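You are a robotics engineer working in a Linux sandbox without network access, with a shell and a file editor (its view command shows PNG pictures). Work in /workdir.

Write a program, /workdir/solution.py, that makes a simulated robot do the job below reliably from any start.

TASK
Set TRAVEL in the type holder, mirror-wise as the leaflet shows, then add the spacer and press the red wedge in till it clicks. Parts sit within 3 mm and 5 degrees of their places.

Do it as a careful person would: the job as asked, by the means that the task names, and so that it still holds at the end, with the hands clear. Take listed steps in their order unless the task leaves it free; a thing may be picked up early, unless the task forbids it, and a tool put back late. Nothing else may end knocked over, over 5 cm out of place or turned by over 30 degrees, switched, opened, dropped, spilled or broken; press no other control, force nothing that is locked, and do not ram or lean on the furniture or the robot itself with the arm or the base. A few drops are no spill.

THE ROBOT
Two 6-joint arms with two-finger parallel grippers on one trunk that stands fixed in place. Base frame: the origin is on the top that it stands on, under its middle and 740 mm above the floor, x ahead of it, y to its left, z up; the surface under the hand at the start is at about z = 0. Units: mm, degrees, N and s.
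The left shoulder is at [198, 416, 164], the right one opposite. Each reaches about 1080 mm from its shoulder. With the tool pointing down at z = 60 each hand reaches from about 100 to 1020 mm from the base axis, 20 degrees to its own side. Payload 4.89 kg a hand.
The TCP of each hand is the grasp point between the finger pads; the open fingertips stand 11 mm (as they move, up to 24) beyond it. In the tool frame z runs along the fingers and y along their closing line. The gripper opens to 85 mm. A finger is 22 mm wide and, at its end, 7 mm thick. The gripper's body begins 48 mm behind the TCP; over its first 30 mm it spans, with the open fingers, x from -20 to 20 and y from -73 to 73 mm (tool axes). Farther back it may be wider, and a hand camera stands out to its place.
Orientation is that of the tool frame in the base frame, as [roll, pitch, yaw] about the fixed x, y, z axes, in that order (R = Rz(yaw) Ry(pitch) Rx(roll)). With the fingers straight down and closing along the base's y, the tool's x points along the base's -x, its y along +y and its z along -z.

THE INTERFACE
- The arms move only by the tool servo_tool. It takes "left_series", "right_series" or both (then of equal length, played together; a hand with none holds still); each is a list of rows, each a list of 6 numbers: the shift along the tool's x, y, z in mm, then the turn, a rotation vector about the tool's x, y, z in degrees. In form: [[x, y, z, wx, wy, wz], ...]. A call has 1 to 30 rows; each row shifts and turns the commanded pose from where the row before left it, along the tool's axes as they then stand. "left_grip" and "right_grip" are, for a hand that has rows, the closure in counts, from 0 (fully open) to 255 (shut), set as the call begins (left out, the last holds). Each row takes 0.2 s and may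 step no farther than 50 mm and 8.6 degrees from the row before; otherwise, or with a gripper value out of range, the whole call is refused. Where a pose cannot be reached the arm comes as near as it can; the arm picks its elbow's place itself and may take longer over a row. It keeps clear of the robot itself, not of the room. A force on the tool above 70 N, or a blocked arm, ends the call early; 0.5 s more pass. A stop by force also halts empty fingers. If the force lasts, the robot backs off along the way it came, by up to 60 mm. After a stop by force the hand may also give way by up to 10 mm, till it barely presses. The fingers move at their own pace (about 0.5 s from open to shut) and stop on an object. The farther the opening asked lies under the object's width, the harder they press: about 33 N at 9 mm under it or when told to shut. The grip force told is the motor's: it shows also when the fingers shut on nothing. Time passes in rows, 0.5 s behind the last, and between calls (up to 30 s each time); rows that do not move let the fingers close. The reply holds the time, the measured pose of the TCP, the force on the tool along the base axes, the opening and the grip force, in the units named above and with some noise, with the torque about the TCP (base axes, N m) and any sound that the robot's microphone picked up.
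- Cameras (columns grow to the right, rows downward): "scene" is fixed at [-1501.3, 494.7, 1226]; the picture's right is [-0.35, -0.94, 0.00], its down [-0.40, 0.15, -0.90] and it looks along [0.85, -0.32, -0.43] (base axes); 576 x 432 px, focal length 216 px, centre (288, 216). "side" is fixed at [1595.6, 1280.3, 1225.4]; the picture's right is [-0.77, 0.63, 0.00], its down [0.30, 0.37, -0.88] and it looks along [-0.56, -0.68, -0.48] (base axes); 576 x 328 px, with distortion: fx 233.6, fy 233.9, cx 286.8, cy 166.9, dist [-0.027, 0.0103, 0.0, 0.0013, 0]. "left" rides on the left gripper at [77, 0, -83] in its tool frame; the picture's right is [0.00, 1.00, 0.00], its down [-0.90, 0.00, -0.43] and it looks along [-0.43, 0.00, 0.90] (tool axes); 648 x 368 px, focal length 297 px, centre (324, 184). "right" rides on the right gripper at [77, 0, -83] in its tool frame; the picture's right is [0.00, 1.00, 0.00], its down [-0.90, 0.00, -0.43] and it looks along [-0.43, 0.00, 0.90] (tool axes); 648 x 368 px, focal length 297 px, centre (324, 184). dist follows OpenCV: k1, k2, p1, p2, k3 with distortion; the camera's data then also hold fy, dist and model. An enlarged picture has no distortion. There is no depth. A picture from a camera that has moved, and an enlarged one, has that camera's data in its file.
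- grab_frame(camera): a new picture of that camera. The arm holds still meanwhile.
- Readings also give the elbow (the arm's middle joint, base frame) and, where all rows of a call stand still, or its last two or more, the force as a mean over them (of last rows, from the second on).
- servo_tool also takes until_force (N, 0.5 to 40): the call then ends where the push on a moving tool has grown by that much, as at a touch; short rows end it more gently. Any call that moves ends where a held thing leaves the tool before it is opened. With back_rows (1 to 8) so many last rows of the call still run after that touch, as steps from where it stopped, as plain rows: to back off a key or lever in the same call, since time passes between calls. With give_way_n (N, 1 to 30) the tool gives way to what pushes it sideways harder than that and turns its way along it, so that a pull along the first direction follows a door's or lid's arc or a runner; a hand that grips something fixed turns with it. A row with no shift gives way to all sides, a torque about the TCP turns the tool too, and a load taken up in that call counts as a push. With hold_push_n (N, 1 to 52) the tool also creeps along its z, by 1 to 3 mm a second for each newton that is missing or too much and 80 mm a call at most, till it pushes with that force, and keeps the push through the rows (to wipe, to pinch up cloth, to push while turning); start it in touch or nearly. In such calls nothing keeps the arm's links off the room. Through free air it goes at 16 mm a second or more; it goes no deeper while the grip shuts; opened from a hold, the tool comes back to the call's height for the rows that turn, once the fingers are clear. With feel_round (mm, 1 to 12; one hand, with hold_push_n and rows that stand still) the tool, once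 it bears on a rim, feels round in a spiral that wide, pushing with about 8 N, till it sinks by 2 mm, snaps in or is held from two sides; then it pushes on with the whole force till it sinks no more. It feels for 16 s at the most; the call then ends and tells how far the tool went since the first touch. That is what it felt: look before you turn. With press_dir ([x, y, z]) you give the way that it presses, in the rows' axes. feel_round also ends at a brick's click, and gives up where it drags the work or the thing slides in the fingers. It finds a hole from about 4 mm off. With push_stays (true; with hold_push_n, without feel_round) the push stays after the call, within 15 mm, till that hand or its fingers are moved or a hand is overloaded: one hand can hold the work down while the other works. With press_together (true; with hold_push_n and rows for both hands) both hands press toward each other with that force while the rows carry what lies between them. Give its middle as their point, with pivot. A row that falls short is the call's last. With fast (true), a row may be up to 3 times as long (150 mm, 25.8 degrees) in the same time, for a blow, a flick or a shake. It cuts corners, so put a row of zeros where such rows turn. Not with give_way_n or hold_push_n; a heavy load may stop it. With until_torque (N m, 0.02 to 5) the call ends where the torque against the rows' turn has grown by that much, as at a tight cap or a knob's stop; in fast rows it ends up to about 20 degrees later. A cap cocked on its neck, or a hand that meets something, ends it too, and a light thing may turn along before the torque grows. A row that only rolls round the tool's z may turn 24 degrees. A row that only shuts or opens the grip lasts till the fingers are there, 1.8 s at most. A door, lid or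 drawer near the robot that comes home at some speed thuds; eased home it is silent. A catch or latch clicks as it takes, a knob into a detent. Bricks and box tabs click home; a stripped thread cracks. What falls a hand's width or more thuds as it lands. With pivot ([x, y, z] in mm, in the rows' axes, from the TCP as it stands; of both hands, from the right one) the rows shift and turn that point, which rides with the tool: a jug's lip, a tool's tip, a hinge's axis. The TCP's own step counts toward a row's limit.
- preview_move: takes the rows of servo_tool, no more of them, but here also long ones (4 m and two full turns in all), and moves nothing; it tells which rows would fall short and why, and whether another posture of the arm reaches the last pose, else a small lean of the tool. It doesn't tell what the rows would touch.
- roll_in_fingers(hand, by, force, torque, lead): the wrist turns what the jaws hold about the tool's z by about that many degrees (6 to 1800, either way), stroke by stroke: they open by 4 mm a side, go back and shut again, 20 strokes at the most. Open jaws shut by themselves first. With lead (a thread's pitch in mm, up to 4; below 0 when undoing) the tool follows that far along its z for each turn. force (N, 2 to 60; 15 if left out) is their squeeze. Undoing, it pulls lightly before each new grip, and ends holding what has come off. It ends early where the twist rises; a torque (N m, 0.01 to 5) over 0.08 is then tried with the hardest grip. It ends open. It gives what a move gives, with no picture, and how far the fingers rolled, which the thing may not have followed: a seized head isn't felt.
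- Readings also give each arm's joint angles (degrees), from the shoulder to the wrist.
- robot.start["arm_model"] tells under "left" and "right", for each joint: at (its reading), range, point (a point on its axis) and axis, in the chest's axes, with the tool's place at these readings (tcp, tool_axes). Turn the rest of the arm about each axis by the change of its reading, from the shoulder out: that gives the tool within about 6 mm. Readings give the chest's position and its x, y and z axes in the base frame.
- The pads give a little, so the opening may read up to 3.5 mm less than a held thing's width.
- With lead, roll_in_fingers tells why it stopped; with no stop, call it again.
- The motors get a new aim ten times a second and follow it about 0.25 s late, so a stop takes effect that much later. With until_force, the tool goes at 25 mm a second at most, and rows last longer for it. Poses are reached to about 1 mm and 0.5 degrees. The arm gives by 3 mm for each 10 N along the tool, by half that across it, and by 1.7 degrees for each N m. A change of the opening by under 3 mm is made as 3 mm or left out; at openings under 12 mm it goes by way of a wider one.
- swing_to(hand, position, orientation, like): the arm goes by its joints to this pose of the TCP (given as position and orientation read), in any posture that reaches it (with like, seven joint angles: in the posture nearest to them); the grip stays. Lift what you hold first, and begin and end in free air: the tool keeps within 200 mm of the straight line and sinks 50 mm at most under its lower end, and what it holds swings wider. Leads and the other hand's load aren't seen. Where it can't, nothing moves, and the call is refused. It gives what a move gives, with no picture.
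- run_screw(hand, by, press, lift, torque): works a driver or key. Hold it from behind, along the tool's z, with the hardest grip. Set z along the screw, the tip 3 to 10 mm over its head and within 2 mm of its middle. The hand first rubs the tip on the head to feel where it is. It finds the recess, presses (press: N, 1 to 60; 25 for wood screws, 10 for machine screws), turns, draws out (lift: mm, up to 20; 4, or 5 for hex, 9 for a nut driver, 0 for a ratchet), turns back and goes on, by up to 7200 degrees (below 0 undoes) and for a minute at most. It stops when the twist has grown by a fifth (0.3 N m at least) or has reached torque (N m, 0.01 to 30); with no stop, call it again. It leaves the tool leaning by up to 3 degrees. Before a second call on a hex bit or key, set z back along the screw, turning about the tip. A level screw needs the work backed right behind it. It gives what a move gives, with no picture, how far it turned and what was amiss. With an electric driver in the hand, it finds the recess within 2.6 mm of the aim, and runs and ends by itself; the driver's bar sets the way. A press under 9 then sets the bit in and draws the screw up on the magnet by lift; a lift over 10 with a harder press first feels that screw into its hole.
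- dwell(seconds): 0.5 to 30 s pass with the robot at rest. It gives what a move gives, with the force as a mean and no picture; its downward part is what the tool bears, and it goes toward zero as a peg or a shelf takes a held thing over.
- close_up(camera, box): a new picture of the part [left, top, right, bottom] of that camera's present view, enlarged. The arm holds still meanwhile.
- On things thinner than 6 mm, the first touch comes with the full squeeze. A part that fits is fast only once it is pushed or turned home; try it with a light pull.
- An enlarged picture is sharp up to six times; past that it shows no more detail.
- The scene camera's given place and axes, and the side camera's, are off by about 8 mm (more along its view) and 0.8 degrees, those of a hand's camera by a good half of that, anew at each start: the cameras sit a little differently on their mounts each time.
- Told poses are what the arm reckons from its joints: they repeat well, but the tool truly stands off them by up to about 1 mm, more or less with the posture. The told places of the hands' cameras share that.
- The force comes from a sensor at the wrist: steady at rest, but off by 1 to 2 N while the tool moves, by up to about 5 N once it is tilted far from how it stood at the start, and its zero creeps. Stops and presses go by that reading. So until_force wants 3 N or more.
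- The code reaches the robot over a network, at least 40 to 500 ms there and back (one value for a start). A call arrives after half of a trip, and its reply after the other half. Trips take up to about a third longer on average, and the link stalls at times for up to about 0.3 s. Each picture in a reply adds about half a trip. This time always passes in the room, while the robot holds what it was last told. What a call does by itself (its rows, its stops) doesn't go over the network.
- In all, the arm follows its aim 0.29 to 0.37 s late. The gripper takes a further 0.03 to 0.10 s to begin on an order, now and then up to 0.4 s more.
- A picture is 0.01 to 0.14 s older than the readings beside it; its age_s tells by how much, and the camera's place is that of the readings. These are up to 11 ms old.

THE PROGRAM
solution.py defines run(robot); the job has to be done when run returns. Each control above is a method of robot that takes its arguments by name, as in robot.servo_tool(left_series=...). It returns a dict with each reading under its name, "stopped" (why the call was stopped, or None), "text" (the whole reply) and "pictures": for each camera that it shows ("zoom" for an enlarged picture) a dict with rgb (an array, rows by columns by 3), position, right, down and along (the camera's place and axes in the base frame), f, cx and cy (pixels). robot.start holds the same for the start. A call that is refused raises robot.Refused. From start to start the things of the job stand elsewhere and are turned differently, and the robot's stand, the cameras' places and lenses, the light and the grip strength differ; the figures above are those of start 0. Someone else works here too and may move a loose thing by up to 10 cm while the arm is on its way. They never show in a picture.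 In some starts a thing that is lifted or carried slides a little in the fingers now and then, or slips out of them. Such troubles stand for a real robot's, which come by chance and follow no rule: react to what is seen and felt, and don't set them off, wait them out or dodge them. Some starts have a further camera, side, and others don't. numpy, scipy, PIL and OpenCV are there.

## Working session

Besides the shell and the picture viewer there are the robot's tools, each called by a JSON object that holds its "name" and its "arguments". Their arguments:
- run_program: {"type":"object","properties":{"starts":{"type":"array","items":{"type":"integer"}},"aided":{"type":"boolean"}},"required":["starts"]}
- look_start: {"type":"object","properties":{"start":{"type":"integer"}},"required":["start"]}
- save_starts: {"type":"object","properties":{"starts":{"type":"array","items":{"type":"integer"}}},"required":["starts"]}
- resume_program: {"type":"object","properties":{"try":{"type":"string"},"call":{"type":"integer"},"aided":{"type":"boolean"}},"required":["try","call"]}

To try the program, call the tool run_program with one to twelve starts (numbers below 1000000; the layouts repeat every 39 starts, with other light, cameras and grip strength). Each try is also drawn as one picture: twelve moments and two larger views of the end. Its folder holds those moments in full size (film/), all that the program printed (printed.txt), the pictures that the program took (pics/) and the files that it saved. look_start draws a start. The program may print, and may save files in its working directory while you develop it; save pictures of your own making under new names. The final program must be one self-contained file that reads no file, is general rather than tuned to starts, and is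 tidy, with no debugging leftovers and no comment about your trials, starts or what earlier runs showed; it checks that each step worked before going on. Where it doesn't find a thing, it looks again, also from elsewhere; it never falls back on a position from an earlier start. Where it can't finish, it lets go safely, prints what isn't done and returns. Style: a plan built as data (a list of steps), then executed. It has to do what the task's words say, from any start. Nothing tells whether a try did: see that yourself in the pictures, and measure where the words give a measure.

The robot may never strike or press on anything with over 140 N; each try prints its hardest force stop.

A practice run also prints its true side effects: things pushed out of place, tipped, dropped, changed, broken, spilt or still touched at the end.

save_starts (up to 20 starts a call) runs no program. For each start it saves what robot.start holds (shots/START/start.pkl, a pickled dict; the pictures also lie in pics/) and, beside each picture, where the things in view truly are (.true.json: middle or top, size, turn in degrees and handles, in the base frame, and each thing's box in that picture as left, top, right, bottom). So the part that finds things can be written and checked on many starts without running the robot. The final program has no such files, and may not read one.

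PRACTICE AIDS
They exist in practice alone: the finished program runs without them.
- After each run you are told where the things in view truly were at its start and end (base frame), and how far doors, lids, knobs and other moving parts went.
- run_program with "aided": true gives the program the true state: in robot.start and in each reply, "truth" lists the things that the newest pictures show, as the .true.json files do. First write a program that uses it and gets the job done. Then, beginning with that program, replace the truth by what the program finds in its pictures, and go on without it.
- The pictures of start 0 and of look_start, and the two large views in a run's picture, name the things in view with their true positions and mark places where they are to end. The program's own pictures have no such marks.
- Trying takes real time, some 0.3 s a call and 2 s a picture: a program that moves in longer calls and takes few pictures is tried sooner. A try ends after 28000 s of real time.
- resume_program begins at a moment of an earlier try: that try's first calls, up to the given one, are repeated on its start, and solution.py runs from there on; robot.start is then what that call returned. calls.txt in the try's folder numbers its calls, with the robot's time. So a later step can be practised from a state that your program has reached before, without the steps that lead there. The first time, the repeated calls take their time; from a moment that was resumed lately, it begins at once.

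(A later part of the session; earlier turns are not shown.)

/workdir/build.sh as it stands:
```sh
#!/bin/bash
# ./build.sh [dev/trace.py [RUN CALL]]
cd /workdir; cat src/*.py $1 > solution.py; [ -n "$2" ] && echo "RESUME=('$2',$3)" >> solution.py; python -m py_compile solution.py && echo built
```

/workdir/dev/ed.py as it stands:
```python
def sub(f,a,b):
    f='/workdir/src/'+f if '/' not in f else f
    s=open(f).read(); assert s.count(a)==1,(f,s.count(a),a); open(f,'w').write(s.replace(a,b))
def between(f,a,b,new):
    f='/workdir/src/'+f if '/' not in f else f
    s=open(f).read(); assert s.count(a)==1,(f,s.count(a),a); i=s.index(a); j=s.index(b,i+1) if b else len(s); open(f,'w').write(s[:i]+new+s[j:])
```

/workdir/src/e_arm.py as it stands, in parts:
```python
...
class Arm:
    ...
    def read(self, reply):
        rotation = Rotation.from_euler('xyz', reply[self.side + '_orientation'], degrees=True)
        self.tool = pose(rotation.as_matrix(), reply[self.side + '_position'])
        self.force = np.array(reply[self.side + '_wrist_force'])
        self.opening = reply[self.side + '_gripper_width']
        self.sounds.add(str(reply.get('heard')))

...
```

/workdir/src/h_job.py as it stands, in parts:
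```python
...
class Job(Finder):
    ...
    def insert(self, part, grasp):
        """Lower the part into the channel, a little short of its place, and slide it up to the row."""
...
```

```bash
cd /workdir; grep -l Traceback runs/*/log.txt; awk 'length>120' src/*.py; cat src/c_vision.py
```

```text
# ---------------------------------------------------------------- seeing

MOUNT_DOUBT = np.array([4.0, 4.0, 6.0, 0.6, 0.6, 0.6])
TABLE_GREEN = 0.09


def sample(image, pixels):
    """The image's values at these pixels, zero outside."""
    flat = np.float32(pixels).reshape(-1, 2)
    grid = np.resize(flat, (len(flat) // 512 + 1, 512, 2))
    values = cv2.remap(image, grid, None, cv2.INTER_LINEAR).reshape(-1, *image.shape[2:])
    return values[:len(flat)].reshape(*pixels.shape[:-1], *image.shape[2:])


def toned(rgb):
    """The colours on a scale where more light shifts all three alike."""
    return np.log(rgb + np.float32(25))


def greenness(tone):
    return tone[..., 1] - (tone[..., 0] + tone[..., 2]) / 2


def redness(tone):
    return tone[..., 0] - tone[..., 1]


def yellowness(tone):
    return (tone[..., 0] + tone[..., 1]) / 2 - tone[..., 2]


class Picture:
    """A picture of a hand's camera.  It follows later changes of that camera's correction."""

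    def __init__(self, data, side, correction, tool, opening):
        self.rgb = np.ascontiguousarray(data['rgb'], np.uint8)
        self.told = pose(np.column_stack([data['right'], data['down'], data['along']]), data['position'])
        self.focal, self.centre = data['f'], np.array([data['cx'], data['cy']]) - 0.5
        self.side, self.correction, self.tool, self.slopes = side, correction, tool, {}
        self.in_view = np.uint8(1 - self.silhouette(apply(tool, hull) for hull in finger_hulls(opening)))
        self.in_view[:2] = self.in_view[-2:] = self.in_view[:, :2] = self.in_view[:, -2:] = 0

    @property
    def camera(self):
        return self.told @ twist(self.correction)

    def project(self, points, camera=None):
        camera = self.camera if camera is None else camera
        local = (points - camera[:3, 3]) @ camera[:3, :3]
        return self.centre + self.focal * local[..., :2] / np.maximum(local[..., 2:], 1)

    def on_level(self, pixels, height):
        camera = self.camera
        flat = (pixels - self.centre) / self.focal
        rays = np.concatenate([flat, np.ones_like(flat[..., :1])], axis=-1) @ camera[:3, :3].T
        return camera[:3, 3] + rays * (height - camera[2, 3]) / np.minimum(rays[..., 2:], -0.05)

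    def scale(self, point):
        """Pixels to the mm at that point."""
        camera = self.camera
        return self.focal / max((point - camera[:3, 3]) @ camera[:3, 2], 20)

    def shows(self, points):
        return sample(self.in_view, self.project(points)) > 0

    def silhouette(self, hulls):
        mask, camera = np.zeros(self.rgb.shape[:2], np.float32), self.camera
        for hull in hulls:
            if ((hull - camera[:3, 3]) @ camera[:3, 2]).min() > 10:
                cv2.fillConvexPoly(mask, cv2.convexHull(self.project(hull, camera).round().astype(np.int32)), 1.0)
        return mask

    def past_robot(self):
        """Where the view is not blocked by the fingers or the arms."""
        own = arm_balls(self.side, joints_for(self.side, self.tool))
        balls = apply(np.linalg.inv(self.camera), np.vstack([own[LIMB_BALLS], OTHER_ARM[self.side][LIMB_BALLS]]))
        tangents = np.sqrt(np.maximum((balls ** 2).sum(1) - np.tile(BALL_RADII[LIMB_BALLS], 2) ** 2, 0))
        rays = np.dstack([(self.pixels() - self.centre) / self.focal, np.ones_like(self.in_view)])
        rays /= np.linalg.norm(rays, axis=2, keepdims=True)
        return self.in_view * np.all([rays @ ball < tangent for ball, tangent in zip(balls, tangents)], axis=0)

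    def green(self):
        return cv2.blur(greenness(toned(self.rgb)), (3, 3)) > TABLE_GREEN

    def wooden(self):
        """Where the picture has the colour of the type case; the table tells the camera's colour cast."""
        yellow = cv2.blur(yellowness(toned(self.rgb)), (5, 5))
        return np.uint8(yellow > 0.08 + (np.median(yellow[self.green]) if self.green.any() else 0))

    def pixels(self):
        return np.dstack(np.indices(self.in_view.shape)[::-1])

    def changes(self, before, height):
        """Where the picture differs from an earlier one from the same place."""
        then = sample(cv2.blur(toned(before.rgb), (3, 3)), before.project(self.on_level(self.pixels(), height)))
        now = cv2.blur(toned(self.rgb), (3, 3))
        return np.maximum(now - cv2.dilate(then, None), cv2.erode(then, None) - now).max(-1) > 0.15

    def slope(self, blur):
        """The gradient of whichever colour changes most, as the height of a step."""
        blur = max(0.8, round(blur * 2) / 2)
        if blur not in self.slopes:
            smooth = cv2.GaussianBlur(self.rgb / np.float32(130), (0, 0), blur)
            both = np.stack([cv2.Sobel(smooth, -1, *order, ksize=1) for order in ((1, 0), (0, 1))], axis=-1)
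            strongest = (both ** 2).sum(-1).argmax(-1)[..., None, None]
            self.slopes[blur] = np.take_along_axis(both, strongest, 2)[:, :, 0] * np.float32(1.25 * blur)
        return self.slopes[blur]

    def edge_view(self, edges, at):
        """The edge points that face the camera: their numbers, pixels and normals."""
        camera, points = self.camera, apply(at, edges.points)
        toward = (camera[:3, 3] - points) @ at[:3, :3]
        toward /= np.linalg.norm(toward, axis=1, keepdims=True)
        facing = np.maximum((toward * edges.faces_1).sum(1), (toward * edges.faces_2).sum(1)) > 0.15
        pixels = self.project(points, camera)
        along = self.project(points + edges.directions @ at[:3, :3].T, camera) - pixels
        length = np.linalg.norm(along, axis=1)
        shown = np.flatnonzero(facing & (length > 0.3 * length.max()) & (sample(self.in_view, pixels) > 0))
        return shown, pixels[shown], along[shown, ::-1] * (1, -1) / length[shown, None]

    def edges_found(self, edges, at, reach, hidden):
        """Where the edges show within reach: model points, pixels, normals and the steps' heights."""
        shown, pixels, normals = self.edge_view(edges, at)
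        keep = ~hidden(apply(at, edges.points[shown]), self.camera[:3, 3])
        shown, pixels, normals = shown[keep], pixels[keep], normals[keep]
        scale = self.scale(at[:3, 3])
        offsets = np.linspace(-1, 1, 41)
        span = max(reach * scale, 1.5)
        trail = pixels[:, None] + span * offsets[:, None] * normals[:, None]
        steps = (sample(self.slope(0.12 * scale), trail) * normals[:, None]).sum(-1)
        steps = np.where(edges.bright_left[shown, None] > 0, steps, np.abs(steps))
        peaks = np.zeros_like(steps)
        peaks[:, 1:-1] = steps[:, 1:-1] * (steps[:, 1:-1] >= np.maximum(steps[:, :-2], steps[:, 2:]))
        best = (np.minimum(peaks, 0.3 + 0.1 * peaks) * (1 - 0.6 * offsets ** 2)).argmax(1)
        rows = np.arange(len(shown))
        return edges.points[shown], trail[rows, best], normals, peaks[rows, best]

    def faces_found(self, part, at, hidden):
        """For each plain face in good view: its colours, and at which of its points an edge shows."""
        eye = self.camera[:3, 3]
        for face, points in part.plain:
            points = apply(at, points)
            if angle_between(at[:3, :3] @ face, unit(eye - points.mean(0))) < 66:
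                pixels = self.project(points[self.shows(points) & ~hidden(points, eye)])
                if len(pixels) > 12:
                    slopes = sample(self.slope(0.25 * self.scale(points[0])), pixels)
                    yield toned(sample(self.rgb, pixels)), np.linalg.norm(slopes, axis=1) > 0.05


FAINTEST_EDGE, EDGE_NOISE = 0.035, 0.5


class Fit(namedtuple('Fit', 'at found missing')):
    """A thing's pose, with the numbers of its edge points that showed there and that did not."""

    @property
    def share(self):
        return self.found / max(self.found + self.missing, 1)

    @property
    def evidence(self):
        return self.found - self.missing


def best_of(fits):
    return max(fits, key=lambda fit: fit.evidence)


def in_the_open(points, eye):
    """Which of the points are hidden where nothing stands about: none."""
    return np.zeros(len(points), bool)


def refine(pictures, edges, at, freedom, axes=np.eye(3), reaches=(1.5, 0.8, 0.6), hidden=in_the_open):
    """Fit a thing's pose to the pictures' edges; freedom is how far it may shift and turn in those axes."""
    pivot = pose(axes, apply(at, edges.points.mean(0)))
    local = np.linalg.inv(pivot) @ at
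    free = np.flatnonzero(freedom)
    stiffness = np.array(freedom, float)[free] ** -2
    scales = [picture.scale(pivot[:3, 3]) for picture in pictures]
    values = np.zeros(6)

    def misses(values, found):
        placed = pivot @ twist(values) @ local
        return np.concatenate([((picture.project(apply(placed, points)) - pixels) * normals).sum(1) / scale
                               for picture, scale, (points, pixels, normals, _) in zip(pictures, scales, found)])

    for reach in reaches:
        found = [picture.edges_found(edges, pivot @ twist(values) @ local, reach, hidden) for picture in pictures]
        strong = np.concatenate([steps for *_, steps in found]) > FAINTEST_EDGE
        if strong.sum() < 8:
            return Fit(at, 0, len(strong))
        miss = misses(values, found)
        slopes = np.column_stack([(misses(values + 0.01 * np.eye(6)[k], found) - miss) / 0.01 for k in free])
        change = np.zeros(len(free))
        for spread in np.array([1.0, 0.5, 0.3, 0.3]) * reach:
            weighted = slopes.T * strong / (1 + ((miss + slopes @ change) / spread) ** 2) / EDGE_NOISE ** 2
            change = -np.linalg.solve(weighted @ slopes + np.diag(stiffness),
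                                      weighted @ miss + stiffness * values[free])
        values[free] += change
    in_place = strong & (np.abs(misses(values, found)) < max(0.35, 0.7 / min(scales)))
    return Fit(pivot @ twist(values) @ local, in_place.sum(), (~in_place).sum())


def holder_guesses(picture):
    """Poses at which the picture's colours suggest the holder, the likeliest first."""
    step, level = 2.5, 20.0
    x, y = np.meshgrid(np.arange(-150, 900, step), np.arange(-450, 1050, step))
    pixels = picture.project(np.dstack([x, y, np.full_like(x, level)]))
    ground = np.clip(sample(greenness(toned(picture.rgb)), pixels), -0.35, 0.12)
    u, v = np.meshgrid(*[np.arange(-70, 71) * step] * 2)
    best, best_yaw = np.full(ground.shape, -1.0), np.zeros(ground.shape)
    for yaw in range(0, 360, 6):
        along, across, _ = np.moveaxis(apply(turn('z', -yaw), np.dstack([u, v, 0 * u])), -1, 0)
        pattern = np.zeros(u.shape, np.float32)
        for (low, high), value in reversed(list(zip(HOLDER_BOXES, (-0.4, -1.0, -1.0, -0.4, -0.7)))):
            pattern[(along > low[0]) & (along < high[0]) & (across > low[1]) & (across < high[1])] = value
        pattern = cv2.GaussianBlur(pattern, (0, 0), 1.0) - cv2.GaussianBlur(pattern, (0, 0), 8.0)
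        score = cv2.filter2D(ground, -1, pattern / np.linalg.norm(pattern))
        best_yaw[score > best] = yaw
        best = np.maximum(best, score)
    rows, columns = np.nonzero(best == ndimage.maximum_filter(best, 41))
    for k in np.argsort(-best[rows, columns])[:3]:
        cell = rows[k], columns[k]
        yield shift(x[cell], y[cell], RIM_HEIGHT) @ turn('z', best_yaw[cell]), best[cell]


def search(pictures, edges, poses, span, step, ways=np.eye(3)[:2]):
    """Try each pose at shifts up to span along those ways; give them best first, each at its best shift."""
    shifts = np.array(list(itertools.product(np.arange(-span, span + 0.1, step), repeat=len(ways)))) @ ways
    middle = apply(poses[0], edges.points.mean(0))
    totals, counts = np.zeros((len(poses), len(shifts))), np.zeros((len(poses), 1))
    for picture in pictures:
        slope = picture.slope(0.55 * step * picture.scale(middle))
        field = slope / (np.linalg.norm(slope, axis=2, keepdims=True) + np.float32(0.12))
        moves = picture.project(middle + shifts) - picture.project(middle)
        for k, at in enumerate(poses):
            shown, pixels, normals = picture.edge_view(edges, at)
            agreement = np.einsum('snk,nk->sn', sample(field, pixels + moves[:, None]), normals)
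            totals[k] += (agreement * np.where(edges.bright_left[shown] > 0, np.abs(agreement), agreement)).sum(1)
            counts[k] += len(shown)
    scores = totals / (counts + 5)
    return [shift(*shifts[scores[k].argmax()]) @ poses[k] for k in np.argsort(-scores.max(1))]


def rim_in(picture, guess):
    """The rim's fit in this one picture."""
    at = search([picture], RIM_EDGES, [guess @ turn('z', yaw) for yaw in range(-6, 7, 2)], 16, 2)[0]
    return refine([picture], RIM_EDGES, at, (5, 5, 5, 1, 1, 3), reaches=(3, 1.5, 0.8))


def rim_beside(picture, holder):
    """The holder's pose, put right sideways by what this picture shows of the rim."""
    at = search([picture], RIM_EDGES, [holder], 4, 1, holder[None, :3, 1])[0]
    fit = refine([picture], RIM_EDGES, at, (0.1, 1.5, 0, 0, 0, 0.5), holder[:3, :3])
    return fit.at if fit.share > 0.4 and fit.found > 15 else holder


def rim_sightings(pictures, holder):
    """The pictures that show the whole rim near that pose, each with the pixels of its corners."""
    fits = [(picture, rim_in(picture, holder)) for picture in pictures]
    return [(picture, picture.project(apply(fit.at, RIM_CORNERS))) for picture, fit in fits
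            if fit.share > 0.85 and picture.shows(apply(fit.at, RIM_CORNERS)).all()]


def fit_camera(sightings, holder, doubt, correction):
    """Correct the camera's mount so that the sightings of the rim's corners agree; give the holder's pose.

    The holder may be off by doubt (mm).  A sighting that will not agree is taken off the list.
    """
    def placed(values):
        return nudged(holder, np.r_[values[6:9], 0, 0, values[9]])

    def misses(values):
        corners = apply(placed(values), RIM_CORNERS)
        return np.array([(picture.project(corners, picture.told @ twist(values)) - pixels).ravel()
                         / (1 + 0.2 * picture.scale(holder[:3, 3])) for picture, pixels in sightings])

    def residuals(values):
        return np.r_[misses(values).ravel() * 2, values[:6] / MOUNT_DOUBT, values[6:] / doubt,
                     (placed(values)[2, 3] - RIM_HEIGHT) / 0.3]

    while True:
        values = least_squares(residuals, np.r_[correction, np.zeros(4)], loss='soft_l1', f_scale=1.5).x
        worst = np.abs(misses(values)).max(1)
        if worst.max() < 3 or len(sightings) == 1:
            correction[:] = values[:6]
            return placed(values)
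        del sightings[worst.argmax()]


def coloured_like(part, rgb, scale):
    """Where a picture with so many pixels to the mm has the part's colours, unlike the ground round about."""
    tone, ground = toned(cv2.GaussianBlur(rgb, (0, 0), 0.7)), toned(cv2.medianBlur(rgb, int(25 * scale) * 2 + 1))
    red, green, yellow = redness(tone), greenness(tone), yellowness(tone)
    if part.name == 'wedge':
        return (red > 0.42) & (yellow < 0.8 * red)
    if part.name == 'spacer':
        unlike = np.hypot(greenness(tone - ground), yellowness(tone - ground)) > 0.07
        return unlike & (np.abs(green) < 0.07) & (red < 0.06) & (yellow < 0.06)
    wood = ndimage.grey_opening(yellow, int(24 * scale))
    return (yellow > np.maximum(yellowness(ground), 0.08) + 0.04) & (yellow > wood + 0.1) & (red < 0.55 * yellow)


def spots(picture, part, height, covered):
    """Pixels at which the colours suggest such a part outside the covered hulls, the likeliest first."""
    scale = picture.scale(picture.on_level(PICTURE_SIZE / 2, height))
    shrink = min(1.0, 0.9 / scale)
    scale *= shrink
    free = picture.in_view * (1 - picture.silhouette(covered))
    small, free, bare = (cv2.resize(image, None, fx=shrink, fy=shrink, interpolation=cv2.INTER_AREA)
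                         for image in (picture.rgb, free, np.maximum(1 - free, picture.green | picture.wooden)))
    alike = free * coloured_like(part, small, scale)
    xx, xy, yy = (ndimage.gaussian_filter(alike, 8 * scale, order) for order in ((2, 0), (1, 1), (0, 2)))
    roundness = -(8 * scale) ** 2 * ((xx + yy) / 2 + np.hypot((xx - yy) / 2, xy))
    strength = roundness * (cv2.GaussianBlur(bare, (0, 0), 20 * scale) > 0.45)
    rows, columns = np.nonzero((strength == ndimage.maximum_filter(strength, int(24 * scale))) & (strength > 0.07))
    order = np.argsort(-strength[rows, columns])
    return (np.column_stack([columns, rows])[order] + 0.5) / shrink - 0.5


def judged(pictures, part, fit, hidden):
    """The fit, marked down where the part's plain faces show another colour than theirs, or a letter."""
    faces = [face for picture in pictures for face in picture.faces_found(part, fit.at, hidden)]
    if not faces:
        return fit
    tone = np.median(np.vstack([tones for tones, _ in faces]), axis=0)
    looks = 'wedge' if greenness(tone) < -0.12 else 'letter' if yellowness(tone) > 0.23 else 'spacer'
    if looks != ('letter' if part.outlines else part.name):
        return Fit(fit.at, 0, np.inf)
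    return fit._replace(missing=fit.missing + sum(edges.sum() for _, edges in faces)) if part.outlines else fit


def best_fit(pictures, part, poses, hidden, freedom=(2, 2, 0.5, 0, 0, 8), **options):
    """The best fit that one of the poses leads to.  Pictures from several sides may disagree a little."""
    def fit_from(at):
        fit = refine(pictures, part.edges, at, freedom, hidden=hidden, **options)
        if len(pictures) > 1:
            singly = [refine([picture], part.edges, fit.at, (0.7, 0.7, 0.7, 0, 0, 0.7), hidden=hidden)
                      for picture in pictures]
            fit = Fit(fit.at, sum(one.found for one in singly), sum(one.missing for one in singly))
        return judged(pictures, part, fit, hidden)

    return best_of(map(fit_from, poses))


def match_resting(pictures, part, point, faces, support, hidden=in_the_open):
    """The best fit of the part near that point, turned any way, with one of these faces on the support."""
    poses = []
    for face in faces:
        turned = [part.resting(face, *point[:2], yaw, support) for yaw in range(0, 360, 10)]
        likeliest = search(pictures, part.edges, turned, 8.75, 1.25)[:2]
        poses += likeliest + [part.swivelled(likeliest[0], 180)] * bool(part.outlines and not face[2])
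    return best_fit(pictures, part, poses, hidden)


def match_tumbled(pictures, part, point, hidden):
    """The best fit of the part near that point, leaning any way."""
    halves = [np.eye(4)] + [turn(axis, 180) for axis in 'xyz']
    poses = [pose(rotation, point) for rotation in Rotation.random(6000, random_state=0).as_matrix()]
    if part.name != 'wedge':
        poses = poses[::4]
    poses = search(pictures, part.body_edges, [at @ shift(*-part.middle) for at in poses], 7.5, 2.5, np.eye(3))
    fits = [refine(pictures, part.body_edges, at, (4, 4, 4, 12, 12, 12), reaches=(3, 2, 1.2, 0.8), hidden=hidden)
            for at in poses[:40]]
    fit = best_of(judged(pictures, part, fit, hidden) for fit in fits)
    variants = [fit.at @ shift(*part.middle) @ quarter @ half @ shift(*-part.middle)
                for half in halves for quarter in (np.eye(4), turn('z', 90))]
    return best_fit(pictures, part, variants, hidden, (2, 2, 2, 6, 6, 6))


def legibility(picture, part, at):
    """How well the face shows this letter where it agrees least: 1 at best, under 0.5 for another letter."""
    step = 0.25
    points, cover = part.relief(step)
    eye = apply(np.linalg.inv(at), picture.camera[:3, 3])
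    under = points + (points - eye) * RELIEF / max(eye[2] - part.height, 1)
    used = (np.abs(under[..., :2]) < (part.width / 2 - 0.5, BODY_DEPTH / 2 - 0.5)).all(-1)
    used &= picture.shows(apply(at, points))
    with_walls = np.max([sample(cover, (points + depth * (under - points) - points[0, 0])[..., :2] / step)
                         for depth in (0, 0.5, 1)], axis=0)
    letter, ground = used & (cover > 0.9), used & (with_walls < 0.1)
    if min(letter.sum(), ground.sum()) < 0.12 * cover.size:
        return 0.0
    seen = sample(picture.rgb[..., 2].astype(np.float32), picture.project(apply(at, points)))
    dark, bright = np.median(seen[ground]), np.median(seen[letter])
    if bright < dark + 12:
        return 0.0
    seen = np.clip((seen - dark) / (bright - dark), 0, 1)
    blur = 0.7 / picture.scale(at[:3, 3]) / step
    least, most = (cv2.GaussianBlur(image, (0, 0), blur) for image in (cover, with_walls))
    return 1 - np.abs(cv2.GaussianBlur(used * (seen - np.clip(seen, least, most)), (0, 0), 0.6 / step)).max()


def bevel_fit(picture, at):
    """How well the spacer's bevels show at that pose.  The one round its foot is twice as wide as the other."""
    shown, pixels, normals = picture.edge_view(SPACER_BEVELS, at)
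    moves = np.array(list(itertools.product(np.arange(-0.7, 0.71, 0.07), repeat=2))) * picture.scale(at[:3, 3])
    steps = np.abs(np.einsum('snk,nk->sn', sample(picture.slope(0), pixels + moves[:, None]), normals))
    heights, clearness = SPACER_BEVELS.points[shown, 2], steps / (steps + 0.06)
    return sum(clearness[:, end].sum(1).max() / max(end.sum(), 30) for end in (heights < 2, heights > 18))


def right_end_up(pictures, part, at):
    """The pose, turned end over end if it is the spacer's and the bevels speak for that."""
    if part.name != 'spacer':
        return at
    poses = [refine([picture], part.edges, at, (1, 1, 1, 1, 1, 1)).at for picture in pictures]
    gain = sum(bevel_fit(picture, near @ SPACER_OVER) - bevel_fit(picture, near)
               for picture, near in zip(pictures, poses))
    return at @ SPACER_OVER if gain > 0 else at


def match_held(picture, part, at, tool):
    """The best fit of a part that was gripped at that pose and may have slid between the pads since.

    One picture tells little about depth, so of all places along the line of sight it takes the likeliest:
    things slide down.
    """
    middle, closing = apply(at, part.middle), tool[:3, 1]
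    sight = middle - picture.camera[:3, 3]
    across = np.cross(closing, sight)
    plane = np.array([across / np.linalg.norm(across), closing / 3])
    for angles in ([0], range(-20, 21, 5)):
        poses = [nudged(at @ shift(*part.middle), np.r_[0, 0, 0, closing * angle]) @ shift(*-part.middle)
                 for angle in angles]
        fit = best_of(refine([picture], part.edges, near, (3, 1, 3, 0, 3, 0), tool[:3, :3], (1.5, 1, 0.8, 0.6))
                      for near in search([picture], part.edges, poses, 7.5, 1.25, plane)[:3] + [at])
        if fit.share > 0.8:
            break
    weighted = sight * (1, 1, 0.1)
    deeper = weighted @ (middle - apply(fit.at, part.middle)) / (weighted @ sight)
    return fit._replace(at=shift(*sight * deeper) @ fit.at)
```

```bash
cd /workdir; grep -n -B12 -A6 "TROUBLE" runs/044_start174/log.txt | grep -v "pic [0-9]" | cut -c1-220; grep -B10 -A10 "before the part stood" runs/044_start193/log.txt | grep -v "pic [0-9]" | cut -c1-220
```

```text
275- 195.7 STEP set the V call 123
276- 195.7 advance V
277- 195.8    next_move  -> [left,[316.6 555.2   5. ][  0.    0.  -74.4],G([-3.8  0.  37.2][180.   0. 180.] w17 c0),None,[0. 0. 0.][0. 0. 0.]]
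278- 195.8 pick V [316.6 555.2   5. ][  0.    0.  -74.4] G([-3.8  0.  37.2][180.   0. 180.] w17 c0) [0. 0. 0.][0. 0. 0.]
279- 197.3      send left 10 open 25.0 {} -> [315.  558.8  91.9][-179.9    0.1  105.6] miss [ 0.2 -0.5  0.3] F [ 0.6 -1.   1. ] w 24.0   
281- 198.0      confirms pic55 V Fit([316.  555.6   4.8][  0.    0.  -74.3] 1.00 114) leg 0.82 True 
282- 198.0      confirms pic55 V Fit([316.  555.6   4.8][  0.    0.  -74.3] 1.00 114) leg 0.82 True 
283- 198.0    resight V [316.6 555.2   5. ][  0.    0.  -74.4] -> True
284- 198.9      send left 3 open None {} -> [315.4 559.   72.7][180.    0.1 105.6] miss [-0.3  0.3 -0.7] F [ 0.6 -0.2  0.8] w 23.6   
285- 199.9      send left 8 open None {'until_force': 5} -> [315.6 559.6  42. ][180.    0.1 105.6] miss [0.2 0.7 0. ] F [ 0.  -0.4  0.9] w 23.6   
286- 200.5      send left 1 open 5.0 {} -> [315.6 559.6  42. ][180.    0.1 105.6] miss [0.1 0.4 0. ] F [ 0.1 -0.6  1. ] w 5.6   
287: 200.5 TROUBLE set the V the fingers are 5.6 mm apart: the part is not squarely between them
288- 200.5 STEP recover call 128
289- 200.5 recover 
290- 200.5 lose V [315.6 559.6  42. ] [316.01 555.58   4.85]
291- 201.0      send left 1 open 24.0 {} -> [315.6 559.6  42. ][180.    0.1 105.6] miss [0.1 0.2 0. ] F [ 0.  -0.6  0.9] w 23.6   
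292- 201.8      send left 5 open None {} -> [315.4 559.2 110.3][180.    0.  105.6] miss [-0.3 -0.2 -0.3] F [ 0.4 -0.2 -0.3] w 23.6   
293- 201.8 STEP set the V call 130
 576.4      send left 2 open None {} -> [322.3 374.3  57.3][180.   30.  105.8] miss [-0.1 -0.5  0.2] F [ 0.1 -2.7  4.4] w 24.5   {'thud, thud'}
 577.5      send left 7 open None {'until_force': 5} -> [322.2 374.7  33.3][179.9  29.8 105.7] miss [-2.8 -0.5 -5.2] F [ 0.4 -2.3  3.9] w 24.5   {'thud, thud'}
 578.3      send left 1 open 5.0 {} -> [322.1 374.7  33.3][179.9  29.8 105.7] miss [-1.6 -0.4 -3.2] F [ 0.2 -2.3  4.3] w 17.1   {'thud, thud'}
 579.9      send left 6 open None {} -> [322.9 374.8  79.6][179.9  29.8 105.7] miss [-1.   0.2 -2. ] F [ 0.4 -3.1  2.6] w 17.1   {'thud, thud'}
 579.9 put_down V G([-19.5   0.   32.6][180. -60.   0.] w17 c78) [110.  230.    0.3][ 0.  0. 90.]
 584.3      send left 24 open None {} -> [110.  211.   83.9][-179.8  -59.8   89.8] miss [ 1.1  0.  -0.1] F [-2.4 -4.1 -3.9] w 17.1   {'thud, thud'}
 584.8    held pic96 V 0.98 [ 2.4   0.92  9.93 -0.   -0.97  0.  ]
 586.0      send left 3 open None {} -> [111.3 209.   40.6][179.6 -59.1  90.3] miss [ 1.4  0.4 -0.1] F [-2.3 -4.1 -3.7] w 17.1   {'thud, thud'}
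 587.4      send left 10 open None {'until_force': 4} -> [111.  208.1  33.7][179.6 -59.2  90.3] miss [11.3  0.1 -7.1] F [-2.6 -3.9 -3. ] w 17.1  stopped in row 6 (left hand): the force on the tool changed by as much as w
 587.4 TROUBLE set the V the hand met something before the part stood
 587.4 STEP recover call 264
 587.4 recover 
 589.0      send left 6 open None {} -> [110.8 208.9 110.2][179.6 -59.1  90.3] miss [ 0.3 -0.2  0.7] F [-2.5 -3.7 -4.4] w 17.1   {'thud, thud'}
 589.0 put_down V G([-21.7  -0.9  23.1][180. -59.   0.] w17 c78) [330.  470.    8.2][-105.7   90.     0. ]
 594.9      send left 30 open None {} -> [325.1 493.5 235.8][-179.7   31.1  105.8] miss [1.4 0.7 0.7] F [ 0.3 -2.9  3.2] w 16.8   {'thud, thud'}
 596.2      send left 5 open None {} -> [324.5 492.1  78.5][-179.7   31.1  105.8] miss [ 0.4 -0.2  1.4] F [ 1.  -2.4  3.4] w 16.8   {'thud, thud'}
 596.8    held pic97 V 0.73 [-1.8   0.01 -0.09 -0.    1.31  0.  ]
 597.8      send left 3 open None {} -> [324.7 492.5  45.2][-179.7   31.1  105.8] miss [0.4 0.1 0.6] F [-0.1 -2.2  3.5] w 16.8   {'thud, thud'}
 599.6      send left 10 open None {'until_force': 4} -> [324.7 492.6  33.1][180.   30.7 105.6] miss [-3.1  0.1 -5.4] F [ 0.1 -2.1  4.1] w 16.8  stopped in row 9 (left hand): the force on the tool changed by as much as w
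```

```bash
cd /workdir; python - <<'E'
import sys; sys.path.insert(0,'dev')
from ed import *
sub('src/e_arm.py',"self.sounds.add(str(reply.get('heard')))","self.sounds.update(str(reply.get('heard')).split(', '))")
E
cat runs/04[0-4]*/log.txt runs/03[78]*/log.txt | grep -o "{'[a-z, ']*'}$" | sort | uniq -c; ./build.sh dev/trace.py
```

```text
    153 {'snap'}
    265 {'thud'}
     87 {'thud, thud'}
built
```

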